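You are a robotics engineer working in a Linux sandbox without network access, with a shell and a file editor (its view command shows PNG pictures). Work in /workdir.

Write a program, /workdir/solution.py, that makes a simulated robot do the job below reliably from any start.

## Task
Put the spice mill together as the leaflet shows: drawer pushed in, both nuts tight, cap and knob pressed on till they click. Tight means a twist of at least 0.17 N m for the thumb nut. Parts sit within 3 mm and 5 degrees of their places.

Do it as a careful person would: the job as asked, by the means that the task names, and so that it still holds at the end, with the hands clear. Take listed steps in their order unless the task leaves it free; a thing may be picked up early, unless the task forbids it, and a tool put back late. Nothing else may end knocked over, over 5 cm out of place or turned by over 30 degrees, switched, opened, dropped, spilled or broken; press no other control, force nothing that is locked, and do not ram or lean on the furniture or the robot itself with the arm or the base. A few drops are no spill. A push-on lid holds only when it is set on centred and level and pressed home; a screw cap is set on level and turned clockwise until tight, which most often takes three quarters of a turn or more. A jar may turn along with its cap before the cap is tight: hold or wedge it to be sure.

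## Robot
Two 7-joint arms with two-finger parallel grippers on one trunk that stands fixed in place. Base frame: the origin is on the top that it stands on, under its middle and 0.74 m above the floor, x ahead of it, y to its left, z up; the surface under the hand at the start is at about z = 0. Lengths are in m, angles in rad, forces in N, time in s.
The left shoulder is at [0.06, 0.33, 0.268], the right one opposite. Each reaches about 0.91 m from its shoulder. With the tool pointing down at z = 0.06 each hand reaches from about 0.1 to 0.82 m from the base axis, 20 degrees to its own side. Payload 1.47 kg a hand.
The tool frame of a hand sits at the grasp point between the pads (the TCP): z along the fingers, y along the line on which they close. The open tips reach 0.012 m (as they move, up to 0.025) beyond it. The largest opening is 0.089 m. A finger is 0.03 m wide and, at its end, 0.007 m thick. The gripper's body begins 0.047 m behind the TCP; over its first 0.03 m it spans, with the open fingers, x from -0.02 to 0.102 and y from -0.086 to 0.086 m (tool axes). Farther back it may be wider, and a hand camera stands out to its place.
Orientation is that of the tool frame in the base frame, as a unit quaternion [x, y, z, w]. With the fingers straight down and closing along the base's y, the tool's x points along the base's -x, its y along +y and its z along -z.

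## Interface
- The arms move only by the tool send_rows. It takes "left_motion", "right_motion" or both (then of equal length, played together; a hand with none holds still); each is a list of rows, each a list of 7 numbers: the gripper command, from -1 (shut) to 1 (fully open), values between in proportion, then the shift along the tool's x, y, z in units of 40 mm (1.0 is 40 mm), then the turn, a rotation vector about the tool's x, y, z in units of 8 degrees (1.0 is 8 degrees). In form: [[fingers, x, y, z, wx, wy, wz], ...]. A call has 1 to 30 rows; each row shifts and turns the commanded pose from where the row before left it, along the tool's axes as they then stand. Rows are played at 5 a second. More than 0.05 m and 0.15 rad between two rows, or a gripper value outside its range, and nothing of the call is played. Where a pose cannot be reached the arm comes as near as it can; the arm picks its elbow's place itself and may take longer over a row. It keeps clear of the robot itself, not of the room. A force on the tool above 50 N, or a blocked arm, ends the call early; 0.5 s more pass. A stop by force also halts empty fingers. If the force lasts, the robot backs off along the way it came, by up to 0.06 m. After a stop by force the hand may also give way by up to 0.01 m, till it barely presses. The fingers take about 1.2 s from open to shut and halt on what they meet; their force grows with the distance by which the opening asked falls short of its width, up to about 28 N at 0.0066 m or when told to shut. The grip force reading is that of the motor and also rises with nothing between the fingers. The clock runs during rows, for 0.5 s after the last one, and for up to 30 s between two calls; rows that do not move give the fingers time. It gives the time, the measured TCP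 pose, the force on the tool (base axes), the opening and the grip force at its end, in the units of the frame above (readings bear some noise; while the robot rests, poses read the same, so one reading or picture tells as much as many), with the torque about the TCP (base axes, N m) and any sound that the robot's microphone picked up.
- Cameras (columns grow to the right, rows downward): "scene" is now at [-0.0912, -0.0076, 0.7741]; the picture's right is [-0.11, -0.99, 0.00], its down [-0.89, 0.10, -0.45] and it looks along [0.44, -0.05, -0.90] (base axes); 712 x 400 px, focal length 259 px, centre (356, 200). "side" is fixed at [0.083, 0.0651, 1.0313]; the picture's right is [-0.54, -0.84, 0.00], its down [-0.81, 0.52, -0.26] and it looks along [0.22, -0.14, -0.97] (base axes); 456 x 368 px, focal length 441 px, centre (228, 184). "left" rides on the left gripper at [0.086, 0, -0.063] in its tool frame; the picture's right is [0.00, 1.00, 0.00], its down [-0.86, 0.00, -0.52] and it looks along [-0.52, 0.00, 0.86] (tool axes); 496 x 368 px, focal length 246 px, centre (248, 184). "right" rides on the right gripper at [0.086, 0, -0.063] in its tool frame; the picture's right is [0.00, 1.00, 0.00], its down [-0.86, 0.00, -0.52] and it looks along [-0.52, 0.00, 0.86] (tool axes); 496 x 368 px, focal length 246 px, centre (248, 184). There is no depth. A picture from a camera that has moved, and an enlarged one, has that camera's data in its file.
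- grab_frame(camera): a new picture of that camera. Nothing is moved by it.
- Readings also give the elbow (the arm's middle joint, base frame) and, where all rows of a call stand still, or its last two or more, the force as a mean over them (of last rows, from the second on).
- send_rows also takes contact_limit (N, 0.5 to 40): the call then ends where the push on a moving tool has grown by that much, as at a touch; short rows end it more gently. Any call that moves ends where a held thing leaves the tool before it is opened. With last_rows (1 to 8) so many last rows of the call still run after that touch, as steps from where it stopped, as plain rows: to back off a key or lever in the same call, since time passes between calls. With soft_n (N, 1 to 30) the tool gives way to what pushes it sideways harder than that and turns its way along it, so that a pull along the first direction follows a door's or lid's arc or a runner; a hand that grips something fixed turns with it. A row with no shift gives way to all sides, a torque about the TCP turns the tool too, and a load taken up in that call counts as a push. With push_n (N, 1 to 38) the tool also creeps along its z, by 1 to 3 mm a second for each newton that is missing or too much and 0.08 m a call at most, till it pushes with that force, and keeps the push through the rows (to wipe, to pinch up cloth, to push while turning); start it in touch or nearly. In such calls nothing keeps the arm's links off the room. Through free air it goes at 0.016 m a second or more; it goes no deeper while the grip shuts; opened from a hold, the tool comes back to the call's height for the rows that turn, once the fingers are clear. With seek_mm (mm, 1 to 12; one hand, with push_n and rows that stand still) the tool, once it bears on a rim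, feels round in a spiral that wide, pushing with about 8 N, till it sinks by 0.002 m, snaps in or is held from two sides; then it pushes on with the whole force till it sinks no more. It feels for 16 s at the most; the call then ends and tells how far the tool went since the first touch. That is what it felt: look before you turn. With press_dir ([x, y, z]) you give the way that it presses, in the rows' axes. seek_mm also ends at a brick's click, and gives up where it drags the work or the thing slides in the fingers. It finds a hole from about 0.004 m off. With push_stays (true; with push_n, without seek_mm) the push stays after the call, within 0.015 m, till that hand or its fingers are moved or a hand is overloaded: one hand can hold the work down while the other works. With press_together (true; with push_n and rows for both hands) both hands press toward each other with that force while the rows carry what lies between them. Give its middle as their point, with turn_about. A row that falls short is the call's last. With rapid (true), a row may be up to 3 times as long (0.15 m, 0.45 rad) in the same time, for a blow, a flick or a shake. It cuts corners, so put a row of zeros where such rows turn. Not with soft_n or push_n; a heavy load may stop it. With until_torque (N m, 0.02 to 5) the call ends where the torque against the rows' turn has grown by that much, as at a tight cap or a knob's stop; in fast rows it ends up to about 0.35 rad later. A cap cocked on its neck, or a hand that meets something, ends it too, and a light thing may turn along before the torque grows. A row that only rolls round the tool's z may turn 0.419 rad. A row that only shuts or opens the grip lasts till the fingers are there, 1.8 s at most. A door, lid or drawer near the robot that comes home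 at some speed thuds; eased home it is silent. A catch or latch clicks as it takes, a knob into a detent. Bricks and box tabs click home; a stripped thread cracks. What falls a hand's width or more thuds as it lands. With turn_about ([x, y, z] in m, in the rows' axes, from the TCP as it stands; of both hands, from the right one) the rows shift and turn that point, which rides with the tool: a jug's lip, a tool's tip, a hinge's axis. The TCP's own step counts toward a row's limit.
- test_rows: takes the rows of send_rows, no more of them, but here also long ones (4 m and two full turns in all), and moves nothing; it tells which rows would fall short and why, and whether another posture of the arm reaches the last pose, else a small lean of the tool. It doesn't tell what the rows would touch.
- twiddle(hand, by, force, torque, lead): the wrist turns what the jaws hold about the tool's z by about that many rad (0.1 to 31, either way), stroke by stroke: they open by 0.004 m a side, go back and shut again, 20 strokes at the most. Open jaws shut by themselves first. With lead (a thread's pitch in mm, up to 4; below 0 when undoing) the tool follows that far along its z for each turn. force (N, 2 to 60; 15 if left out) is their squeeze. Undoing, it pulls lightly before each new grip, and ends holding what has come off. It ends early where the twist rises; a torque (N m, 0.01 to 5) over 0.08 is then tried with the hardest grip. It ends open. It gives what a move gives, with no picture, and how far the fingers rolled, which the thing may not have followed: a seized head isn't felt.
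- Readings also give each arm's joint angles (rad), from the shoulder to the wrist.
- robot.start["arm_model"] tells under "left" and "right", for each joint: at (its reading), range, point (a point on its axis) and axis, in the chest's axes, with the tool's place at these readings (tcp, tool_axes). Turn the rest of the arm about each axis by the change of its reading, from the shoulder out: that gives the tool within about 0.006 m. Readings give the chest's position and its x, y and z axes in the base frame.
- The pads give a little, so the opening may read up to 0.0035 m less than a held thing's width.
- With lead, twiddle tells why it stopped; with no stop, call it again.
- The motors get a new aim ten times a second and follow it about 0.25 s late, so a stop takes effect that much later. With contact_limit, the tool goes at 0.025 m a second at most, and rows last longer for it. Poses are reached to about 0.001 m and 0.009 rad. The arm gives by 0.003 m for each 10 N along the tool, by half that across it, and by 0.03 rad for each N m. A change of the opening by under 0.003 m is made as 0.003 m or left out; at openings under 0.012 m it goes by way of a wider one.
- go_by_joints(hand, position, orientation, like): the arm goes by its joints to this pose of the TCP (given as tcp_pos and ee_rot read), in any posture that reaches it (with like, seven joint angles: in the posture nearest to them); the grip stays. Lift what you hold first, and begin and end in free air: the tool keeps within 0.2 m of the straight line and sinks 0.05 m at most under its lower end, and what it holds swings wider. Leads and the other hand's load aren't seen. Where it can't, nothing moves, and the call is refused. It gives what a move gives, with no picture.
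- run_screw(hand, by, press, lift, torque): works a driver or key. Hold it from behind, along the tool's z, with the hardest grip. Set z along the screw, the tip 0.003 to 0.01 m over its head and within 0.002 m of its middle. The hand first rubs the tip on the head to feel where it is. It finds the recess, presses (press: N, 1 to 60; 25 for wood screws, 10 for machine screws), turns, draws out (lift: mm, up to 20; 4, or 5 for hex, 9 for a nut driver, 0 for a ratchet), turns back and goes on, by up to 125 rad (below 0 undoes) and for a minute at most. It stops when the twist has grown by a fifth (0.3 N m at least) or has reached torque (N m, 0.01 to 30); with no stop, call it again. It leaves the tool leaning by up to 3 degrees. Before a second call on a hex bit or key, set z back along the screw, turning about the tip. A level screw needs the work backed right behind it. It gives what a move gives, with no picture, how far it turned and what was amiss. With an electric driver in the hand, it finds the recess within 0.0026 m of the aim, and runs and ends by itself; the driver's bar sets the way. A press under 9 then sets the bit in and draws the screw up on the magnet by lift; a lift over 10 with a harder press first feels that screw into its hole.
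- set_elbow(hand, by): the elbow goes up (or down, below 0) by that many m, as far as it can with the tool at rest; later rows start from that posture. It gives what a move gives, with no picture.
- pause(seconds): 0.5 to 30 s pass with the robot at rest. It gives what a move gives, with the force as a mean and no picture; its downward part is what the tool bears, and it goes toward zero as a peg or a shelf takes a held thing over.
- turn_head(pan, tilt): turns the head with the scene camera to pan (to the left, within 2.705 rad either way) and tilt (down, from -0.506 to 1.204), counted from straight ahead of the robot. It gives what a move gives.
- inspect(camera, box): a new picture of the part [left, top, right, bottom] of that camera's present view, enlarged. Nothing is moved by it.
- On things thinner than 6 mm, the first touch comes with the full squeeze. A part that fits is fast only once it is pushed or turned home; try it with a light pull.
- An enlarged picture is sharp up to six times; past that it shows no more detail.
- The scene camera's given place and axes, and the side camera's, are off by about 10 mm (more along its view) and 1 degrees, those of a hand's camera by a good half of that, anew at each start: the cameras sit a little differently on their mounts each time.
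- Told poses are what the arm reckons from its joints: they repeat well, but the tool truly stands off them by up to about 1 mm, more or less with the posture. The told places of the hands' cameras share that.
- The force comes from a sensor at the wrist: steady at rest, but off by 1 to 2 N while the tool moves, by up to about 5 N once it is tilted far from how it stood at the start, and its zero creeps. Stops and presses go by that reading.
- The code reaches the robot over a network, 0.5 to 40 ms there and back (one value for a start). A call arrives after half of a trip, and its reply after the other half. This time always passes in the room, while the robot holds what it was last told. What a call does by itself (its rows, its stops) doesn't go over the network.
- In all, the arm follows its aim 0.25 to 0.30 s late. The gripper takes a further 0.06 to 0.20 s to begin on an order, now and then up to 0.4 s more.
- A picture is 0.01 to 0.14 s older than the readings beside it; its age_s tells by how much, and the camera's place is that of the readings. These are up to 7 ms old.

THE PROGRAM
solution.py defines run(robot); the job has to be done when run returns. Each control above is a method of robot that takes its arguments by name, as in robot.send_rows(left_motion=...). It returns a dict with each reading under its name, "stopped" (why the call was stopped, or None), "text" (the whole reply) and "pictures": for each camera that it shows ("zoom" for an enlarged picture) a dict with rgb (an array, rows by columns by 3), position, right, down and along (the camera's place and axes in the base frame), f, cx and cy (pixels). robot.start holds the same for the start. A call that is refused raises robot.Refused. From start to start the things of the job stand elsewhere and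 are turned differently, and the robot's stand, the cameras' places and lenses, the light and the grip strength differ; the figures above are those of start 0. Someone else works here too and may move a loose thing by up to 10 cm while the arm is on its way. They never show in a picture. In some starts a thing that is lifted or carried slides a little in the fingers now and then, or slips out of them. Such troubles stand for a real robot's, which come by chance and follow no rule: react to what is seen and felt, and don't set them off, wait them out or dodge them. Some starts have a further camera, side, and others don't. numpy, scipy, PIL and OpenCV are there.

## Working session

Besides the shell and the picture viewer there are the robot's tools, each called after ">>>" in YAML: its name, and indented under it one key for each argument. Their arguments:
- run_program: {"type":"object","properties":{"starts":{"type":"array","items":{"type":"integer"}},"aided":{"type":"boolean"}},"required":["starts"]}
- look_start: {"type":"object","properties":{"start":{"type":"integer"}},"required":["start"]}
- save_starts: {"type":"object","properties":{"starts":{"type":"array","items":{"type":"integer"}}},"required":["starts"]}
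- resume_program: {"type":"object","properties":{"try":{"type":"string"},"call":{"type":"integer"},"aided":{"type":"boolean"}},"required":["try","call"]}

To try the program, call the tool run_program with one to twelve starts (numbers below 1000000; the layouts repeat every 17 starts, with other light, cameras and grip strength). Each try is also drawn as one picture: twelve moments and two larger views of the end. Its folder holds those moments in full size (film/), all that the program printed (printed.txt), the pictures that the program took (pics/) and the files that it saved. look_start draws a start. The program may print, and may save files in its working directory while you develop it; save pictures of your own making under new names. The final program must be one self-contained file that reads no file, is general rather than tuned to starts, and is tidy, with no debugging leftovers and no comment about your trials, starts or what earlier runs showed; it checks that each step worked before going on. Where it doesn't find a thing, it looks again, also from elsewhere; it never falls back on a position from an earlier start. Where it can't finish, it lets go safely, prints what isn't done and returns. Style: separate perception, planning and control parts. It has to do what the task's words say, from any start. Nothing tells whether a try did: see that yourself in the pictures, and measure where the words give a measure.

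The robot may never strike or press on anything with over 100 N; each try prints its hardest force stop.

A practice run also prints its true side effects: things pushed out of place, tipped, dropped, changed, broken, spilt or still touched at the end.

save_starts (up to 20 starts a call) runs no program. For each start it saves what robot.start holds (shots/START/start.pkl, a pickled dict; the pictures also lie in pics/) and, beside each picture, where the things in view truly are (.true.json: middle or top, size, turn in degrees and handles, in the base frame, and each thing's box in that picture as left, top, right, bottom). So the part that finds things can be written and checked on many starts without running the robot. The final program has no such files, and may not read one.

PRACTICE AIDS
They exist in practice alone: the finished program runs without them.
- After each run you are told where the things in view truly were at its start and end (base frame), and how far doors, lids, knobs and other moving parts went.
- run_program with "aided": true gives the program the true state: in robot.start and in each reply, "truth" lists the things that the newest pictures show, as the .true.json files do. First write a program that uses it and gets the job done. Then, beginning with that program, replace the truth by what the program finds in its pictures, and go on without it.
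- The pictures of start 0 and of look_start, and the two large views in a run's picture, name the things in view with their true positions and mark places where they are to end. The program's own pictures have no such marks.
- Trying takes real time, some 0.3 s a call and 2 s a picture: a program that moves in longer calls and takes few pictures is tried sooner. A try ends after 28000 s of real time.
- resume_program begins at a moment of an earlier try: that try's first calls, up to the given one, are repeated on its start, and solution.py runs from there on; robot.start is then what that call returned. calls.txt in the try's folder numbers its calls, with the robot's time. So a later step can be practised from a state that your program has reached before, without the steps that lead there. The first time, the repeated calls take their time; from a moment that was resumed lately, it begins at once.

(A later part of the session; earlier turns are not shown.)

```bash
cd /workdir; cat src/e_survey.py src/p_mover.py; dev/L 054_start65 "" 170 | grep -vE "DRIFT|feel|roll" | head -60
```

```text
# ======================================================================================
# Perception: the cameras' places, and the things of the job
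# ======================================================================================
SEARCH_ORDER = [HOPPER, DRAWER, RING, CRANK, SPINDLE, WHEEL, NUT, CAP, KNOB]
FIXED = [1e-6] * 6
PADS = 17 * MM * EZ  # about where the pads bear, in the tool's frame


def calibrate_on_fingers(camera, sightings):
    """Correct a hand's camera by pairs of its fingers and a view of them. Returns how well they then agree."""
    before, tries = dict(vars(camera)), []
    for fingers, view in [*sightings, (None, None)]:
        vars(camera).update(before)
        if fingers:
            aim_camera(view, [fingers], [])
        adjust([(f, [v], FIXED, 0.05 * MM) for f, v in sightings], [], 2 * MM if fingers else 6 * MM, [camera])
        tries.append((np.mean([agreement(f, [v], [], 0.25 * MM)[0] for f, v in sightings]), dict(vars(camera))))
        if tries[-1][0] > 0.8:
            break
    share, state = max(tries, key=lambda entry: entry[0])
    vars(camera).update(state)
    return share


def find_level(kind, views, others, spots=None, turns=None):
    """The best fit of a thing that stands level, or None."""
    spots = likely_spots(kind, views, others, 3) if spots is None else spots
    found = find(kind, spots, turns_of(kind, 0) if turns is None else turns, views, others, 4)
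    return found[0][1] if found and agreement(found[0][1], views, others, kind.radius / 40)[0] > 0.3 else None


def find_board(views, frame):
    """The board, sought where its colour shows and all over the middle of the table, or None."""
    balance_colours(views, frame[1:], PEDESTAL_TINT, [])
    middle = [np.array([x, y, BOARD_TOP]) for x in (0.25, 0.4) for y in (-0.1, 0.1)]
    return find_level(CUTTING_BOARD, views, frame, likely_spots(CUTTING_BOARD, views, frame, 3) + middle)


def find_surroundings(board, views, others):
    """The rest on the board, and the leaflet, which faces the robot from behind the board."""
    rest = find_level(REST, views, others, board.pose(np.array([(-160, 60, 20), (160, -60, 20)]) * MM))
    spots = likely_spots(LEAFLET, views, others, 2, (board.pose.p[0], 0.8), (-0.35, 0.35))
    facing = np.array([turn(yaw * DEG * EZ) for yaw in range(-120, -59, 10)])
    return rest, find_level(LEAFLET, views, others, spots, facing)


def face_case(case, views, others):
    """Turn the fitted case round if its front is on the other side."""
    case.pose = max((case.pose.turned(angle * EZ) for angle in (0, np.pi)),
                    key=lambda pose: merit(Thing.of(case.kind, pose), views, others))


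def part_turns(kind, thorough):
    return turns_of(kind, np.pi / 2 if kind is WHEEL else np.pi if kind.is_round or thorough else 0.4)


def find_part(kind, views, others, thorough=False, barred=()):
    """The best fit of a loose part anywhere on the table, or None."""
    spots = [spot for spot in likely_spots(kind, views, others, 12 if thorough else 5)
             if all(norm((spot - other.pose(kind.lump))[:2]) > kind.radius for other in barred if other.kind is kind)]
    found = find(kind, spots, part_turns(kind, thorough), views, others, 12 if thorough else 6)
    if not found:
        return None
    settle(found[0][1], views, others)
    return found[0][1]


def unevenness(view, face):
    """How much the middle of a flat round face, which lies in the xy plane of a pose, stands out from its rim."""
    ring = np.array([heading(angle) for angle in np.arange(16) * np.pi / 8])
    middle, rim = (view.read(view.tones, face(np.vstack([ring * radius * MM for radius in radii])))[0].sum(1)
                   for radii in ((1, 2, 3), (5.5, 6.5)))
    return float(np.sqrt(np.mean((middle / np.median(rim) - 1) ** 2)))


def face_cap(cap, views, others):
    """Turn the fitted cap end for end if its hole is at the other end."""
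    vote = 0.0
    for view, (height, sense) in itertools.product(views, ((0, -1), (16 * MM, 1))):
        face = cap.pose * Pose(height * EZ)
        frontal = sense * unit(view.pose.p - face.p) @ face.R[:, 2]
        if frontal > 0.15 and view.shows(face.p[None], others)[0]:
            vote += sense * frontal * np.clip(np.log(unevenness(view, face) / 0.07 + 1e-3), -1, 1)
    if vote > 0:
        cap.pose = cap.pose.turned(np.pi * cap.pose.R[:, 0], cap.middle)


def doubt_about(thing, point, shifts, angles):
    """The covariance of a pose that is in doubt by shifts, and by turns about a point."""
    lever = np.eye(6)
    lever[:3, 3:] = cross(np.eye(3), thing.pose.p - point).T
    return lever @ np.diag(np.square(np.r_[shifts, angles])) @ lever.T


def jog(thing, views, others, doubt, shake):
    """Mend a poor fit, whose edges may have caught on their neighbours, by fits from poses scattered about it."""
    random, share = np.random.default_rng(0), agreement(thing, views, others)[0]
    for step in random.multivariate_normal(np.zeros(6), doubt, 30):
        if share > 0.68:
            break
        trial = Thing.of(thing.kind, thing.pose.stepped(step))
        adjust([(trial, views, doubt, shake)], others, 3 * MM)
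        if (found := agreement(trial, views, others)[0]) > share + 2 * MM / thing.mesh.radius:
            thing.pose, share = trial.pose, found
    return share


def fitted_by_colour(thing, views, others):
    """A thing like the given one, fitted after a search about it in which its colours count too."""
    clues = clues_about(thing.corners, 15 * MM, max(0.5 * MM, thing.kind.radius / 42), views, others, 1)
    doubt = np.repeat([3 * MM, 0.08], 3)
    rival = Thing.of(thing.kind, climb([(thing, clues)], thing.middle, doubt, 9, 600) * thing.pose)
    adjust([(rival, views, doubt, 0.5 * MM)], others, 2 * MM)
    return rival


def refit_part(thing, views, others):
    """Fit a loose part anew to close views of its spot, also as it would lie otherwise. Returns the agreement."""
    kind = thing.kind
    adjust([(thing, views, np.repeat([4 * MM, 0.2], 3), 0.5 * MM)], others, 4 * MM)
    share = agreement(thing, views, others)[0]
    is_perched = share > 0.5 and thing.middle[2] > BOARD_TOP + CASE_TOP
    if not is_perched:
        jog(thing, views, others, doubt_about(thing, thing.middle, [2.5 * MM] * 3, [0.05] * 3), 0.5 * MM)
        rivals = [(merit(rival, views, others), rival) for rival in (thing, fitted_by_colour(thing, views, others))]
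        if kind.is_round or share < 0.6:
            rivals += find(kind, [thing.pose(kind.lump)], part_turns(kind, share < 0.35), views, others, 4)
        thing.pose = max(rivals, key=lambda entry: entry[0])[1].pose
        share = agreement(thing, views, others)[0]
        settle(thing, views, others)
        sunk = np.percentile(ground(thing.cloud, others, 3 * MM) - thing.cloud[:, 2], 99)
        thing.pose = thing.pose.raised(max(0, sunk))
    if kind is CAP:
        face_cap(thing, views, others)
    return max(share, agreement(thing, views, others)[0])


def slid_poses(thing, tool, view, others, count):
    """Poses to which a held part may have slid and swung between the pads, those that a view bears out best."""
    clues = clues_about(thing.corners, 20 * MM, 0.5 * MM, [view], others, 1)
    slides = np.arange(-12, 13, 1.5) * MM
    steps = np.array(list(itertools.product(slides, slides, np.arange(-6, 7) * 0.05)))
    turns = Rotation.from_rotvec(steps[:, 2:] * tool.R[:, 1]).as_matrix()
    pads = tool(PADS) + steps[:, :2] @ tool.R.T[::2]
    lumps = pads + turns @ (thing.pose(thing.kind.lump) - tool(PADS))
    scores = sum((clue.score(thing.kind, turns @ thing.pose.R, lumps[:, None], clue.sketch(thing, 120))[:, 0]
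                  for clue in clues), np.zeros(len(steps)))
    for _ in range(count):
        best = scores.argmax()
        scores[(abs(steps - steps[best]) < [2 * MM, 2 * MM, 0.07]).all(1)] = -np.inf
        yield Pose(pads[best], turns[best]) * Pose(-tool(PADS)) * thing.pose


def at_likely_depth(thing, before, tool, eye, down):
    """A held part's pose, shifted along the line of sight to where it has most likely slid from its pose before."""
    sight, slid = unit(thing.middle - eye), (thing.pose * before.inverse())(tool(PADS)) - tool(PADS)
    stiffness = sight @ np.linalg.inv((1.2 * MM) ** 2 * np.eye(3) + (6 * MM) ** 2 * np.outer(down, down))
    blur = norm(thing.middle - eye) * 0.6 * MM / thing.mesh.radius
    return thing.pose.shifted(-sight * (stiffness @ slid) / (stiffness @ sight + blur ** -2))


def refit_load(thing, tool, view, others):
    """Fit a held part: as it was gripped, as it has sunk between the pads, or swung there. Returns the agreement."""
    sight = np.r_[thing.middle - view.pose.p, 0, 0, 0] * 0.3 * MM / thing.mesh.radius
    tremor = doubt_about(thing, thing.middle, [0.2 * MM] * 3, [0.15 * MM / thing.mesh.radius] * 3)
    shake = np.outer(sight, sight) + tremor
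    before, down = thing.pose, unit(tool.R[2, 1] * tool.R[:, 1] - EZ)

    def doubt(pose, shift, angle):
        axes, sinking = block_diag(tool.R, tool.R), np.r_[1.5 * MM * down, 0, 0, 0]
        in_tool = doubt_about(Thing(thing.mesh, tool.inverse() * pose), PADS, [shift, 0.6 * MM, shift], [angle] * 3)
        return axes @ in_tool @ axes.T + np.outer(sinking, sinking)

    def fitted(pose, shift, angle, handicap):
        trial = Thing.of(thing.kind, pose)
        adjust([(trial, [view], doubt(pose, shift, angle), shake)], others, 3 * MM)
        return agreement(trial, [view], others, 0.3 * MM)[0] - handicap, trial.pose

    sunk = [thing.pose.shifted(by * MM * down) for by in (2.5, 5, 7.5, 10)]
    swung = [thing.pose.turned(by * DEG * tool.R[:, 1], tool(PADS)) for by in (-15, -10, -5, 5, 10, 15)]
    tries = [fitted(thing.pose, 0.6 * MM, 0.02, 0)] + [fitted(pose, 0.6 * MM, 0.02, 0.05) for pose in sunk]
    tries += [fitted(pose, 0.6 * MM, 0.03, 2.5 * MM / thing.mesh.radius) for pose in swung]
    if max(share for share, _ in tries) < 0.45:
        slid = slid_poses(thing, tool, view, others, 6)
        tries += [fitted(pose, 1.2 * MM, 0.04, 0.15) for pose in [thing.pose, *slid]]
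    thing.pose = max(tries, key=lambda entry: entry[0])[1]
    share = jog(thing, [view], others, doubt(thing.pose, 2 * MM, 0.05), shake)
    thing.pose = at_likely_depth(thing, before, tool, view.pose.p, down)
    return share


def refit_drawer(drawer, case, views, others):
    """Fit the drawer as it may lie in the case: at any depth, and level or with its front sunk over the sill."""
    guesses = [Thing.of(DRAWER, case.pose * Pose(SEATS[0].place - out * MM * EY).turned(sunk * DEG * EX, SILL))
               for out in range(0, 60, 3) for sunk in (0, 5, 10) if sunk < out / 3 + 1]
    guesses = sorted(guesses, key=lambda guess: -agreement(guess, views, others, 2 * MM)[0])[:6]
    for guess in guesses:
        doubt = doubt_about(guess, case.pose(SILL), [2 * MM] * 3, [0.04] * 3)
        adjust([(guess, views, doubt, 0.15 * MM)], others, 5 * MM)
    drawer.pose = max(guesses, key=lambda guess: agreement(guess, views, others)[0]).pose


def refit_mounted(thing, views, others):
    """Fit a part on the mill: as it was let go, lower or higher, and a crank also as it hangs down by its play."""
    poses = [thing.pose.raised(by * MM) for by in (0, -3.5, -7, 5, 10)]
    if thing.kind is CRANK:
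        poses += [level(pose.p, pose.yaw) * Pose(R=turn(3.5 * DEG * EY)) for pose in poses]
    tries = []
    for pose in poses:
        trial = Thing.of(thing.kind, pose)
        adjust([(trial, views, doubt_about(trial, trial.middle, [2 * MM] * 3, [0.04] * 3), 0.15 * MM)], others, 4 * MM)
        tries.append((agreement(trial, views, others)[0] - norm(pose.p - thing.pose.p) / 0.2, trial.pose))
    thing.pose = max(tries, key=lambda entry: entry[0])[1]


def refit_mill(mill, views, others):
    """Fit the whole mill: as it stood, or as it has been shoved. Returns the agreement."""
    tries = []
    for shift, angle in ((0.8 * MM, 0.004), (4 * MM, 0.04)):
        trial = Thing.of(mill.kind, mill.pose)
        adjust([(trial, views, level_doubt(shift, angle), 0.3 * MM)], others, 2.5 * shift)
        tries.append((agreement(trial, views, others)[0] - 0.13 * len(tries), trial.pose))
    share, mill.pose = max(tries, key=lambda entry: entry[0])
    return share


def steady(view, landmark, others):
    """Take out of one view what its camera is off by just there, so that it shows a landmark where that is."""
    view.told, view.camera = view.pose, Camera(0.7 * MM, 0.002)
    adjust([(landmark, [view], FIXED, 0.05 * MM)], others, 2 * MM, [view.camera])
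# ======================================================================================
# Control: going to stances, taking parts up, and working them in
# ======================================================================================
PECKS = [heading(angle)[:2] * radius * MM for radius, count in ((0, 1), (0.9, 5), (1.8, 8))
         for angle in radius + np.arange(count) * 2 * np.pi / count]
GIVE = 0.2 * MM  # how far the tool yields to each newton from the side


class Mover:
    """Moves one arm at a time; the other waits at its side."""

    def __init__(self, rig, planner):
        self.rig, self.planner, self.scene = rig, planner, planner.scene

    @contextlib.contextmanager
    def relying_on(self, stance):
        """A setback in this block rules the stance out."""
        try:
            yield
        except Setback:
            self.planner.bar(stance)
            raise

    def go(self, hand, stance):
        """Take a hand to the start of a stance; tells whether there was a route."""
        is_empty = stance.opening is not None and not hand.load
        if is_empty:
            hand.set_opening(min(hand.asked, max(stance.opening, 15 * MM)))
        for up, across, down in self.planner.routes(hand.side, hand.joints, hand.opening, hand.load, stance):
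            if hand.can_follow([hand.aim.raised(up), *across[::-len(across) // 18][::-1], *stance.poses[::-1]]):
                break
        else:
            return False
        hand.stance = None
        if up:
            hand.nudge(up * EZ, 30 * MM)
        hand.follow(hand.along(across))
        if down:
            hand.nudge(-down * EZ, 20 * MM)
        hand.anchor(stance.joints)
        hand.stance = stance
        if is_empty:
            hand.set_opening(stance.opening)
        return True

    def park(self, hand):
        rest = self.planner.rests[hand.side]
        if norm(hand.pose.step_to(rest.tool)) > 0.03 and not self.go(hand, rest):
            rises = np.arange(rest.tool.p[2] + 0.03 - hand.pose.p[2], 0, -0.05)
            hand.nudge(next((rise for rise in rises if hand.can_follow([hand.aim.raised(rise)])), 0) * EZ)
            hand.swing(rest.tool, rest.joints)
        elif np.abs(hand.joints - rest.joints).max() > 1:
            hand.swing(rest.tool, rest.joints)
        hand.stance = rest

    def travel(self, stance):
        """Bring a hand to where the way of a stance begins, and return that hand."""
        if not stance:
            raise NoWay("there is no room for the hand")
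        hand, self.planner.busy = self.rig.hands[stance.side], stance.side
        for other in self.rig.hands.values():
            if other is not hand:
                self.park(other)
        with self.relying_on(stance):
            if not self.go(hand, stance):
                self.park(hand)
                if not self.go(hand, stance):
                    raise NoWay("there is no free way for the arm")
        return hand

    def withdraw(self, hand):
        """Go back along the way of the hand's stance; without a load, let go of whatever is gripped."""
        stance = hand.stance
        if stance and stance.way:
            if not hand.load:
                hand.set_opening(stance.opening)
            corner, start = stance.poses[-2:]
            for goal, leg in ((corner, unit(stance.way[-2])), (start, unit(start.p - corner.p))):
                if (left := (goal.p - hand.pose.p) @ leg) > 2 * MM:
                    hand.nudge(left * leg, 12 * MM)

    def close_in(self, hand, tool):
        """Feel the way from the start of the hand's stance to a tool pose."""
        with self.relying_on(hand.stance):
            hand.creep(tool.shifted(hand.stance.way[-2]), 5 * MM)
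            hand.creep(tool, 3.5 * MM)

    def grip(self, hand, width):
        hand.set_opening(0)
        if not hand.holds(width):
            self.planner.bar(hand.stance)
            raise Setback("the fingers did not shut on the part")

    def pick(self, hand, thing, grasp):
        self.close_in(hand, thing.pose * grasp.pose)
        self.grip(hand, grasp.width)
        self.scene.loose.remove(thing)
        hand.load, hand.width, hand.source = grasp.load(thing.kind), grasp.width, hand.stance
        self.withdraw(hand)

    def release(self, hand, among):
        """Let go of the load, which then counts among the given things, and go straight up from it."""
        thing, stance = hand.held, hand.stance
        among.append(thing)
        hand.set_opening(stance.opening)
        if unit(stance.way[0]) @ EZ < 0.5:
            hand.stance = Stance(hand.side, hand.pose, [0.04 * EZ, 0.08 * EZ], hand.joints, stance.opening)
        self.withdraw(hand)
        return thing

    def put_down(self, stance):
        hand = self.travel(stance)
        if not hand.feel(stance.poses[1], 4, 5 * MM):
            hand.feel(stance.tool, 3, 3 * MM)
        return self.release(hand, self.scene.loose)

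    def work_in(self, hand, tool, out, limit=3.0, overrun=2.5 * MM, slack=3.5 * MM):
        """Feel the load home to a tool pose against the direction out: yield to its guides, peck round on an edge."""
        across = turn_between(EZ, out)[:, :2]
        calm, best, offset = hand.force, np.inf, np.zeros(2)
        for _ in range(24):
            hand.feel(tool.shifted(across @ offset - overrun * out), limit)
            left, aside = (hand.pose.p - tool.p) @ out, (hand.force - calm) @ across
            if left < slack:
                return
            if left < best - MM:
                best, centre, pecks, yields = left, offset, iter(PECKS), 0
            if norm(aside) > 1.7 and yields < 3:
                offset = centre = (hand.pose.p - tool.p) @ across + GIVE * aside
                yields += 1
            elif (peck := next(pecks, None)) is not None:
                offset = centre + peck
            else:
                break
            hand.nudge(2 * MM * out)
            hand.feel(tool.shifted(across @ offset + (left + 2 * MM) * out), limit)
        raise Setback(f"the {hand.load.kind.name} does not go into its place")

    def come_clear(self):
        """After a setback: back out, and put what is held where it was taken from, if that was a good place."""
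        for hand in self.rig.hands.values():
            self.withdraw(hand)
            if hand.load:
                source = hand.source
                is_bad = self.planner.is_barred(hand.side, source.tool) or source.tool.p[2] > CASE_TOP + 50 * MM
                self.put_down(is_bad and self.planner.laying_down(hand.side, hand.held, hand.grasp) or source)
[0 0] STEP look the table over cpu 1
[43 40] fingers 0.80 [-2.2 2.6 -5.2 5.6 -7. 7.1] 1.4s
[55 54] fingers 0.75 [0. 2. 8.7 -0.2 -2.3 11.2] 1.4s
[79 98] board [330.2 20.2 -0.] E[0.2 0.2 -4.2] dyaw -0.1
[79 98] rest [390.3 180.2 12.] 
[79 98] leaflet [503.7 46. 0.] E[0.1 -0.4 -0.5] dyaw 0.3
[79 98] case [380.2 20. 12.] E[0.2 -0. -0.5] dyaw -0.1
[79 98] STEP turn the case to face the robot cpu 60
[79 98] pinching r t90 az15 o66 [382.6 -71.6 172.5]
[79 98] STEP push the drawer in cpu 61
[94 146] examine drawer 0.68 at [269.2 -288.2 32.9] E[0.2 -0.2 -0.1] dyaw -0.7 merit 32 1.5s
[94 146] plan mount w80 take(l t0 az-62 o89 [276.3 -301.3 40.]) leave(l t0 az180 o89 [298.5 20.1 51.1]) c1.9 6.4s
[108 171] uneven 0.012 frontal 0.77
[108 171] uneven 0.025 frontal 0.77
[108 171] examine cap 0.81 at [291.2 1.7 19.9] E[0.2 -1.3 -0.1] merit 16 1.9s
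[108 171] plan shift w20 take(r t0 az173 o36 [282.3 2.8 37.9]) leave(r t0 az0 o36 [424. -375. 26.]) c1.0 7.2s
[116 189] confirm cap 0.25 at [291.4 2. 19.9] E[0.4 -1. -0.1] len 88 moved [0.2 0.3 0.]
[119 196] shut 19.6
[140 230] confirm drawer 0.72 at [269. -288. 32.9] E[-0. -0. -0.1] dyaw -0.6 len 958 moved [-0.3 0.2 0.]
[143 237] shut 80.1
[151 247] load drawer 0.69 at [250.3 20.4 83.9] E[-0.7 0.4 -0.1] tilt 0.7/0 dyaw -0.3 moved [-0.1 -0.1 -0.1] [-0.2 -0.4 0.1]
[174 281] mill 0.65 moved [0.7 -0.1 -0.1] E[0.9 -0.1 -0.5] dyaw -0.1
[174 281] inspect drawer 0.70 case-frame [0.1 -97.8 6.9] E[-0. -0.1 2.] tilt 7.4/6 dyaw 0.0
[180 293] shut 19.9
[196 318] mill 0.46 moved [-2.3 -0.4 0.2] E[-1.4 -0.5 -0.5] dyaw 0.0
[196 318] inspect drawer 0.61 case-frame [0. -52.6 8.9] E[2.1 -0.4 -3.2] tilt 3.7/0 dyaw 0.1
[202 328] shut 19.6
[218 350] mill 0.54 moved [0.1 -0.6 0.2] E[-1.3 -1. -0.5] dyaw 0.3
[218 350] inspect drawer 0.70 case-frame [0.6 -53.6 10.9] E[2. -0.9 -0.7] tilt 3.2/0 dyaw -0.8
[224 362] shut 19.9
[230 369] PRINT Trying to push the drawer in: the drawer is not home.
[272 407] mill 0.60 moved [0.1 0.3 -0.2] E[-1.2 -0.8 -0.5] dyaw 0.0
[272 407] inspect drawer 0.64 case-frame [0.2 -53.7 9.6] E[2.3 -0.6 -2.6] tilt 3.8/0 dyaw 0.2
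[278 418] shut 19.9
[294 438] mill 0.60 moved [0.1 0.2 -0.1] E[-1.1 -0.6 -0.5] dyaw -0.0
[294 438] inspect drawer 0.67 case-frame [1.4 -50.6 9.] E[4.2 -1.7 -0.9] tilt 0.5/0 dyaw -0.2
[300 450] shut 19.6
[316 472] mill 0.60 moved [-0.1 0. 0.] E[-1.2 -0.6 -0.5] dyaw 0.0
[316 472] inspect drawer 0.66 case-frame [-0.2 -53.8 9.] E[2.9 -0.2 -2.8] tilt 3.2/0 dyaw -0.3
[322 483] shut 19.9
[328 490] PRINT Trying to push the drawer in: the drawer is not home.
[371 528] mill 0.56 moved [0.1 -0.6 0.2] E[-1.1 -1.2 -0.5] dyaw 0.2
[371 528] inspect drawer 0.64 case-frame [-0.2 -54.4 11.4] E[1.6 -0.9 -0.4] tilt 3.9/0 dyaw -1.7
[377 538] shut 19.9
[393 560] mill 0.58 moved [-0.1 0.3 -0.2] E[-1.2 -0.9 -0.5] dyaw 0.0
[393 560] inspect drawer 0.60 case-frame [-0.6 -53.8 8.6] E[3.4 0.5 -2.4] tilt 1.9/0 dyaw 0.8
[393 560] STEP put the spindle in cpu 104
[407 579] examine spindle 0.84 at [443.1 144.7 66.4] E[0.1 -0.3 -0.6] yaw -156.0 merit 18 3.2s
[407 579] plan mount w10 take(l t0 az-7 o26 [443.1 144.7 94.2]) leave(l t0 az-45 o22 [378.7 19.1 145.3]) c0.4 1.6s
[413 593] confirm spindle 0.77 at [442.9 144.9 66.4] E[-0.1 -0.1 -0.6] yaw -156.0 len 263 moved [-0.2 0.2 -0.]
[416 600] shut 10.1 -156.0
[424 607] load spindle 0.79 at [378.7 19.3 192.1] E[-0.3 -0.7 0.1] tilt 0.7/0 yaw 166.0 moved [-0. -0.2 0.2] [0.6 -0.6 0.1]
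[426 609] mill 0.83 moved [1.3 0.6 0.] E[0.1 -0.2 -0.5] dyaw 0.0
[444 634] mill 0.63 moved [-0.4 -0.2 -0.1] E[-0.3 -0.5 -0.5] dyaw -0.1
[444 634] inspect spindle 0.58 case-frame [0.1 -0.2 51.] E[-0.4 0.2 -0.4] tilt 0.3/0 yaw 165.0
[444 634] STEP put the burr ring in cpu 113
[457 651] examine burr ring 0.78 at [412.8 248.7 24.3] E[-0.2 -0.3 -0.7] merit 23 2.0s
[457 651] plan mount w55 take(l t30 az-41 o71 [414.2 247.5 53.6]) leave(l t30 az-120 o63 [378.7 17.9 115.8]) c3.0 14.8s
[463 676] confirm burr ring 0.84 at [412.9 248.8 24.3] E[-0.1 -0.2 -0.7] len 317 moved [0.1 0.1 0.]
[466 683] shut 55.7
```

```bash
cd /workdir; cat src/r_job.py; cat dev/build.py; cat dev/dd.py
```

```text
# ======================================================================================
# The job
# ======================================================================================
LEAD, TIGHT, TIGHT_ENOUGH = 1 * MM, 0.235, 0.195  # the nuts' thread, and their twists in N m
TRIES = 9


class Job:
    def __init__(self, robot):
        self.rig, self.scene = Rig(robot), Scene()
        self.planner = Planner({side: hand.chain for side, hand in self.rig.hands.items()}, self.scene)
        self.mover = Mover(self.rig, self.planner)
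        self.lookout = Lookout(self.rig, self.mover)
        self.in_doubt = None  # the seat at which a part may or may not sit

    def steps(self):
        drawer, spindle, ring, hopper, first_nut, second_nut, wheel, crank, cap, knob = SEATS
        return [("look the table over", self.lookout.set_up),
                ("turn the case to face the robot", self.turn_case),
                ("push the drawer in", self.fit, drawer, self.push_drawer),
                ("put the spindle in", self.fit, spindle),
                ("put the burr ring in", self.fit, ring),
                ("put the hopper on", self.fit, hopper),
                ("screw the first nut tight", self.fit, first_nut, self.tighten),
                ("screw the second nut tight", self.fit, second_nut, self.tighten),
                ("put the setting wheel on", self.fit, wheel),
                ("put the crank on", self.fit, crank),
                ("press the cap on till it clicks", self.fit, cap, self.press_cap),
                ("press the knob on till it clicks", self.fit, knob, self.pinch_knob)]

    def run(self):
        steps = self.steps()
        while steps and self.attempt(*steps[0]):
            steps.pop(0)
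        self.stand_clear()
        print("Not done: " + "; ".join(step[0] for step in steps) if steps else "The spice mill is put together.")

    def attempt(self, name, step, *arguments):
        """Do a step; after a setback of any kind come clear, look the table over and try again."""
        failures = 0
        while failures < TRIES:
            if failures % 3 == 0:
                self.planner.barred = []
            try:
                if failures:
                    self.mover.come_clear()
                    self.lookout.take_stock()
                step(*arguments)
                return True
            except Exception as setback:
                print(f"Trying to {name}: {setback}.")
                failures += 4 if isinstance(setback, Missing) else 1
        return False

    def stand_clear(self):
        for _ in range(3):
            try:
                self.mover.come_clear()
                for hand in self.rig.hands.values():
                    self.mover.park(hand)
                    hand.set_opening(WIDEST)
                return
            except Exception as setback:
                print(f"Trying to stand clear: {setback}.")

    # ---- Getting hold of parts

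    def take(self, thing, transfer):
        hand = self.mover.travel(transfer.take)
        self.lookout.confirm(hand, thing)
        self.mover.pick(hand, thing, transfer.grasp)
        return hand

    def carry(self, thing, transfer):
        self.take(thing, transfer)
        self.mover.put_down(transfer.leave)

    def shift(self, thing, sweep=()):
        """Lay a part on a free spot, upright if that can be done; tells whether there was a way."""
        planner = self.planner
        transfer = planner.at_a_pinch(lambda: planner.shifting(thing, True, sweep)
                                      or planner.shifting(thing, False, sweep))
        if transfer:
            self.carry(thing, transfer)
        return bool(transfer)

    def clear(self, sweep, keep=None, also_free=()):
        """Move loose parts out of a sweep."""
        for thing in self.planner.in_the_way(sweep, [thing for thing in self.scene.loose if thing is not keep]):
            if self.lookout.examine(thing) and self.planner.in_the_way(sweep, [thing]):
                if not self.shift(thing, [*sweep, *also_free]):
                    raise Setback(f"the {thing.kind.name} is in the way and cannot be taken")

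    def roll_out(self, thing):
        """Roll a part under a finger, out of the corner where it lies; tells whether there was a way."""
        transfer = self.planner.at_a_pinch(lambda: self.planner.rolling(thing))
        if transfer:
            hand, stroke = self.mover.travel(transfer.take), transfer.leave.tool.p - transfer.take.tool.p
            self.lookout.confirm(hand, thing)
            self.mover.close_in(hand, transfer.take.tool.raised(4 * MM))
            hand.feel(transfer.take.tool.raised(-3 * MM), 2, MM)
            hand.nudge(-1.2 * MM * EZ)
            hand.nudge(stroke, 2 * MM)
            thing.pose, hand.stance = thing.pose.shifted(stroke / 2), transfer.leave
            self.mover.withdraw(hand)
        return bool(transfer)

    def make_room(self, thing):
        """When there is no way to take a part: move a neighbour off, roll the part out, or allow what was ruled out."""
        for other in sorted(self.scene.loose, key=lambda other: norm(other.middle - thing.middle))[1:3]:
            if norm(other.middle - thing.middle) < 0.12 and self.lookout.examine(other) and self.shift(other):
                return
        if not self.roll_out(thing):
            self.planner.barred = []
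            raise Setback(f"there is no way to take the {thing.kind.name}")

    def fetch(self, seat):
        """Take up the part for a seat, with the way there cleared. Returns the hand and its stance at the seat."""
        for _ in range(6):
            thing = self.lookout.get(seat.kind, self.scene.place_of(seat).p)
            transfer = self.planner.next_move(thing, seat)
            if not transfer:
                self.make_room(thing)
            elif not transfer.mounts:
                self.carry(thing, transfer)
            else:
                sweep = self.planner.sweep(transfer.leave, transfer.grasp.load(seat.kind))
                self.clear(sweep, thing, self.planner.sweep(transfer.take))
                return self.take(thing, transfer), transfer.leave
        raise Setback(f"the {seat.kind.name} cannot be brought to lie well")

    # ---- Putting parts on

    def present(self, hand, seat, stance):
        """Hold the load before its seat and look at both. Returns the tool's pose that sets it on."""
        for _ in range(3):
            self.mover.travel(stance)
            self.lookout.check_load(hand)
            with self.mover.relying_on(stance):
                self.lookout.check_mill(hand)
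            tool = min((self.scene.place_of(seat) * level(seat.short, yaw) * hand.grasp.pose for yaw in seat.yaws),
                       key=lambda pose: norm(stance.tool.step_to(pose)[3:]))
            off = stance.tool.step_to(tool)
            if norm(off[:3]) < 7 * MM + norm(seat.short) * (seat.kind is not DRAWER) and norm(off[3:]) < 8 * DEG:
                return tool
            stance = self.planner.seating(seat, hand.side, hand.grasp, self.planner.rooms(self.scene.things)[hand.side])
        raise Setback(f"the {seat.kind.name} keeps sliding in the fingers")

    def set_on(self, hand, seat, tool):
        way = self.scene.place_of(seat).R @ (seat.way - seat.short)
        out, mover = unit(way), self.mover
        if seat.kind is HOPPER:
            over_studs = tool.raised(22 * MM)
            led = self.scene.on_spindle(over_studs * hand.load.pose) * hand.load.pose.inverse()
            hand.creep(led.shifted(way - 22 * MM * EZ), 5 * MM)
            mover.work_in(hand, led, out, overrun=0)
            hand.feel(over_studs)
        else:
            hand.creep(tool.shifted(way), 5 * MM)
        if seat.kind is DRAWER:
            mover.work_in(hand, tool, out, limit=4, overrun=0)
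        elif seat.kind is KNOB:
            mover.work_in(hand, tool, out, limit=2, overrun=0)
        elif seat.kind is NUT:
            mover.work_in(hand, tool, out, slack=6 * MM)
            self.start_thread(hand)
        else:
            mover.work_in(hand, tool, out)
        if seat.kind is CAP:
            self.rig.sounds = ""
            hand.feel(hand.pose.raised(-9 * MM), 16, 1.5 * MM)
            hand.nudge(4 * MM * EZ)

    def start_thread(self, hand):
        """Turn the nut on its stud under a light push, and pull to see that the thread has caught."""
        axis, first = hand.held.pose.p, hand.aim.raised(-0.6 * MM)
        angles = np.arange(0, min(hand.stance.roll, TWIST_LIMIT - hand.twist, 3.9), 0.13)
        hand.follow([first.turned(-angle * EZ, axis).raised(-angle * LEAD / (2 * np.pi)) for angle in angles])
        calm = hand.force[2]
        hand.nudge(2.5 * MM * EZ)
        if hand.force[2] > calm - 2.5:
            raise Setback("the nut's thread has not caught")
        hand.nudge(-2 * MM * EZ)

    def put_on(self, hand, seat, stance):
        for tries_left in (2, 1, 0):
            tool = self.present(hand, seat, stance)
            try:
                return self.set_on(hand, seat, tool)
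            except Setback:
                if not hand.load or not tries_left:
                    raise
                stance = hand.stance
                self.mover.withdraw(hand)

    def mount(self, seat):
        if seat.kind is CRANK:
            self.square_spindle()
        hand, stance = self.fetch(seat)
        try:
            self.put_on(hand, seat, stance)
            thing = self.mover.release(hand, self.scene.mill)
        finally:
            self.in_doubt = None if hand.load or seat.kind in (DRAWER, NUT) else seat
        if seat.kind is CAP and self.clicks():
            thing.pose = self.scene.place_of(seat)
        elif self.in_doubt and not self.verify(seat, SEEN):
            raise Setback(f"the {seat.kind.name} is not seen at its place")
        self.in_doubt = None

    def verify(self, seat, least):
        """Whether the mill's last part is seen at its seat, or ready to be pressed there. If not, it is taken off."""
        thing, short = self.scene.mill[-1], norm(seat.short)
        bearer = SPINDLE if seat.kind in (RING, HOPPER, WHEEL, CRANK) else CRANK if seat.kind in (CAP, KNOB) else None
        for _ in range(2):
            share = self.lookout.inspect_mill(thing, *[other for other in self.scene.mill if other.kind is bearer])
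            off = self.scene.place_of(seat).local(thing.pose.p)
            is_seated = norm(off[:2]) < 3.5 * MM and -4.5 * MM < off[2] < short + 4.5 * MM
            if share > least and is_seated and thing.pose.tilt < 7 * DEG:
                thing.pose = thing.pose.raised(0 if short else -off[2])
                return True
        self.scene.mill.remove(thing)
        if share > least:
            self.scene.loose.append(thing)
        return False

    def look_again(self, seat):
        """After a setback, see whether a part that was let go or lost sits at its seat after all."""
        scene, place = self.scene, self.scene.place_of(seat)
        if not scene.is_filled(seat):
            scene.loose = [thing for thing in scene.loose if norm(thing.pose.p - place.p) > 15 * MM]
            if not any(self.lookout.examine(thing) for thing in list(scene.loose) if thing.kind is seat.kind):
                scene.mill.append(Thing.of(seat.kind, place.shifted(seat.short)))
        if scene.is_filled(seat):
            self.verify(seat, SURE)
        self.in_doubt = None

    def fit(self, seat, finish=None):
        """Put a part on, unless an earlier try has got that far, and finish it."""
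        if self.in_doubt is seat:
            self.look_again(seat)
        if not self.scene.is_filled(seat):
            self.mount(seat)
        if finish:
            finish(seat)

    # ---- The steps that are more than putting on

    def turn_case(self):
        """Turn the case on the board if its front faces away, so that the drawer cannot go in."""
        for _ in range(3):
            if self.planner.drawer_can_go_in(self.scene.case.pose):
                return
            stance = self.lookout.required(self.planner.turning_case(), "way to turn the case")
            self.clear(stance.sweep)
            hand = self.mover.travel(stance)
            self.lookout.check_mill(hand)
            self.mover.close_in(hand, self.scene.case.pose * stance.grasp.pose)
            self.mover.grip(hand, stance.grasp.width)
            self.lookout.mill_lost = True
            hand.nudge(5.5 * MM * EZ, 2 * MM)
            for tool, _ in stance.sweep[1:]:
                hand.follow(hand.line(Pose(np.r_[tool.p[:2], hand.aim.p[2]], tool.R), 5 * MM, 0.07))
            hand.feel(hand.pose.raised(-8 * MM), 12, 1.5 * MM)
            self.scene.move_mill(level(np.r_[(hand.pose * stance.grasp.pose.inverse()).p[:2], CASE.floor],
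                                       (hand.pose * stance.grasp.pose.inverse()).yaw))
            hand.stance = Stance(hand.side, hand.pose, stance.way, hand.joints, stance.opening)
            self.mover.withdraw(hand)
            self.lookout.inspect_mill(self.scene.case)
            self.lookout.mill_lost = False
        raise Setback("the case does not come round")

    def push_drawer(self, seat):
        """Take the drawer by its knob, lift its front, which sinks while it stands out, and push it home."""
        drawer = self.scene.first(DRAWER)
        for _ in range(3):
            if not any(self.lookout.inspect_mill(drawer) > SEEN for _ in range(2)):
                self.scene.mill.remove(drawer)
                raise Setback("the drawer is not seen in the case")
            place, knob = self.scene.place_of(seat), drawer.pose(DRAWER_KNOB)
            if norm(knob - place(DRAWER_KNOB)) < 2.2 * MM:
                return
            transfer = self.lookout.required(self.planner.pushing(knob), "way to the drawer")
            self.clear(self.planner.sweep(transfer.take) + self.planner.sweep(transfer.leave))
            hand, home, inward = self.mover.travel(transfer.take), transfer.leave.tool, place.R @ EY
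            self.mover.close_in(hand, transfer.take.tool)
            self.mover.grip(hand, DRAWER_KNOB_WIDTH)
            hand.feel(home.shifted((hand.pose.p - home.p) @ inward * inward), 6, 3 * MM)
            hand.feel(home.shifted(-4 * MM * inward), 6, 4 * MM)
            hand.feel(home.shifted(3 * MM * inward), 4, 1.5 * MM)
            drawer.pose, hand.stance = place.shifted(hand.pose.p - home.p), transfer.leave
            self.mover.withdraw(hand)
        raise Setback("the drawer is not home")

    def tighten(self, seat):
        """Run the nut down stroke by stroke, then turn it on in small steps till it is tight."""
        nut = self.scene.mill[-1]
        stance = self.planner.screwing(seat, nut)
        hand, width = self.mover.travel(stance), HANDLES[NUT][0].width
        self.lookout.check_mill(hand)
        place = self.scene.place_of(seat)
        first = Pose(np.r_[place.p[:2], stance.tool.p[2]], stance.tool.R)
        self.mover.close_in(hand, first)
        begin, stroke = hand.twist, min(stance.roll, TWIST_LIMIT - hand.twist)
        for _ in range(int(8 * 2 * np.pi / stroke) + 1):
            self.mover.grip(hand, width)
            stopped = hand.roll(stroke, until_torque=0.1)
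            hand.set_opening(stance.opening)
            hand.roll(begin - hand.twist)
            if stopped:
                break
        hand.move(first)
        nut.pose = place
        calm, twist = hand.torque[2], 0.0
        self.mover.grip(hand, width)
        for _ in range(10):
            hand.roll(8 * DEG, 4 * DEG)
            twist = max(twist, hand.torque[2] - calm)
            if twist > TIGHT:
                break
        self.mover.withdraw(hand)
        self.lookout.inspect_mill(nut)
        if twist < TIGHT_ENOUGH or nut.pose.p[2] - place.p[2] > 2.5 * MM:
            raise Setback("the nut is not tight")

    def square_spindle(self):
        """Grip the spindle's square from one side after another till the fingers lie flat, and turn it in line."""
        spindle = self.scene.first(SPINDLE)
        yaws = self.scene.case.pose.yaw + np.arange(4) * np.pi / 2
        stance = self.planner.gripping(spindle.pose(SPINDLE_SQUARE - 2.5 * MM * EZ), 7 * MM, yaws, [spindle], [9 * MM])
        if not stance:
            return
        hand = self.mover.travel(stance)
        self.lookout.check_mill(hand)
        self.mover.close_in(hand, self.scene.on_spindle(stance.tool))
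        step = -np.sign(hand.twist) * 28 * DEG
        for steps in range(5):
            hand.set_opening(0)
            if hand.opening < 7.8 * MM:
                hand.roll(-steps * step, 0.2)
                break
            hand.set_opening(stance.opening)
            hand.roll(step)
        self.mover.withdraw(hand)

    def clicks(self):
        return self.rig.sounds.count("snap") - self.rig.sounds.count("pop")

    def press_cap(self, seat, clicks=1):
        """Press on the cap with shut fingers, unless it has clicked."""
        if self.clicks() < clicks:
            cap = self.scene.first(CAP)
            stance = self.planner.gripping(cap.pose(18 * MM * EZ), 0, CLOCK, [cap], [0])
            hand = self.mover.travel(stance)
            self.mover.close_in(hand, stance.tool)
            hand.feel(stance.tool.raised(-15 * MM), 27, 1.5 * MM)
            self.mover.withdraw(hand)
        if self.clicks() < clicks:
            self.in_doubt = seat
            raise Setback("the cap has not clicked")

    def pinch_knob(self, seat):
        """Squeeze the knob onto the crank, which could not bear a push from above, and turn the crank to its place."""
        crank, knob, case = self.scene.first(CRANK), self.scene.first(KNOB), self.scene.case
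        stance = self.planner.pinching(crank, knob)
        hand = self.mover.travel(stance)
        self.mover.close_in(hand, stance.tool)
        self.mover.grip(hand, KNOB_STACK)
        off = wrap(case.pose.yaw - crank.pose.yaw) * EZ
        if norm(off) > DEG:
            hand.follow(hand.line(hand.aim.turned(off, crank.pose.p), 3 * MM))
            crank.pose = crank.pose.turned(off)
        knob.pose = self.scene.place_of(seat)
        self.mover.withdraw(hand)
        self.lookout.inspect_mill(crank, knob)
        if "pop" in self.rig.sounds:
            self.press_cap(seat, 2)
        if self.clicks() < 2:
            self.in_doubt = seat
            raise Setback("the knob has not clicked")
        if abs(wrap(case.pose.yaw - crank.pose.yaw)) > 3 * DEG:
            raise Setback("the crank does not point along the case")


def run(robot):
    Job(robot).run()
"""build.py [final] [key=value ...] [+extra.py]"""
import glob,sys
src='\n\n\n'.join('\n'.join(l for l in open(f).read().rstrip('\n').split('\n') if not l.endswith('# DEV')) for f in sorted(glob.glob('/workdir/src/*.py')))+'\n'
if 'final' not in sys.argv:
    src='import os\nos.environ["OPENBLAS_NUM_THREADS"]="1"\n'+src+'CONFIG='+repr(dict(a.split('=',1) for a in sys.argv[1:] if '=' in a))+'\n'+open('/workdir/dev/hooks.py').read()+''.join(open('/workdir/dev/'+a[1:]).read() for a in sys.argv if a[0]=='+')
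compile(src,'solution.py','exec'); open('/workdir/solution.py','w').write(src); print(src.count('\n'),'lines')
"""load the current sources with the dump helpers"""
import glob,os,pickle,sys,time
os.environ["OPENBLAS_NUM_THREADS"]="1"
for f in sorted(glob.glob('/workdir/src/*.py')): exec(compile(open(f).read(),f,'exec'))
_h=open('/workdir/dev/hooks.py').read()
_K={'mill drawer':DRAWER,'cone spindle':SPINDLE,'burr ring':RING,'mill hopper':HOPPER,'thumb nut':NUT,'setting wheel':WHEEL,'mill crank':CRANK,'spindle cap':CAP,'crank knob':KNOB,'spice mill case':CASE,'spice mill board':CUTTING_BOARD,'spice mill leaflet':LEAFLET}
exec(_h[_h.index('def _pack'):_h.index('def _show')])
np.set_printoptions(precision=1,suppress=True,linewidth=200)
def load(p): return _unpack(pickle.load(open(p,'rb')))
def draw(v,things,gamma=.7):
    im=(255*np.clip(v.rgb.astype(np.float32)/255.,0,1)**gamma).astype(np.uint8).copy()
    for t in things:
        P=t.pose(t.mesh.outline(t.pose.local(v.pose.p),t.mesh.samples)[0])
        for p in np.clip(v.project(P),-9999,9999): cv2.circle(im,(int(p[0]*16),int(p[1]*16)),12,(255,0,255),-1,cv2.LINE_AA,4)
    return im
def sheet(ims,name,cols=4,w=400):
    ims=[cv2.resize(i,(w,int(w*368/496)),interpolation=cv2.INTER_AREA) for i in ims]
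    while len(ims)%cols: ims.append(ims[0]*0)
    cv2.imwrite(name,np.vstack([np.hstack(ims[i:i+cols]) for i in range(0,len(ims),cols)])[:,:,::-1])
```

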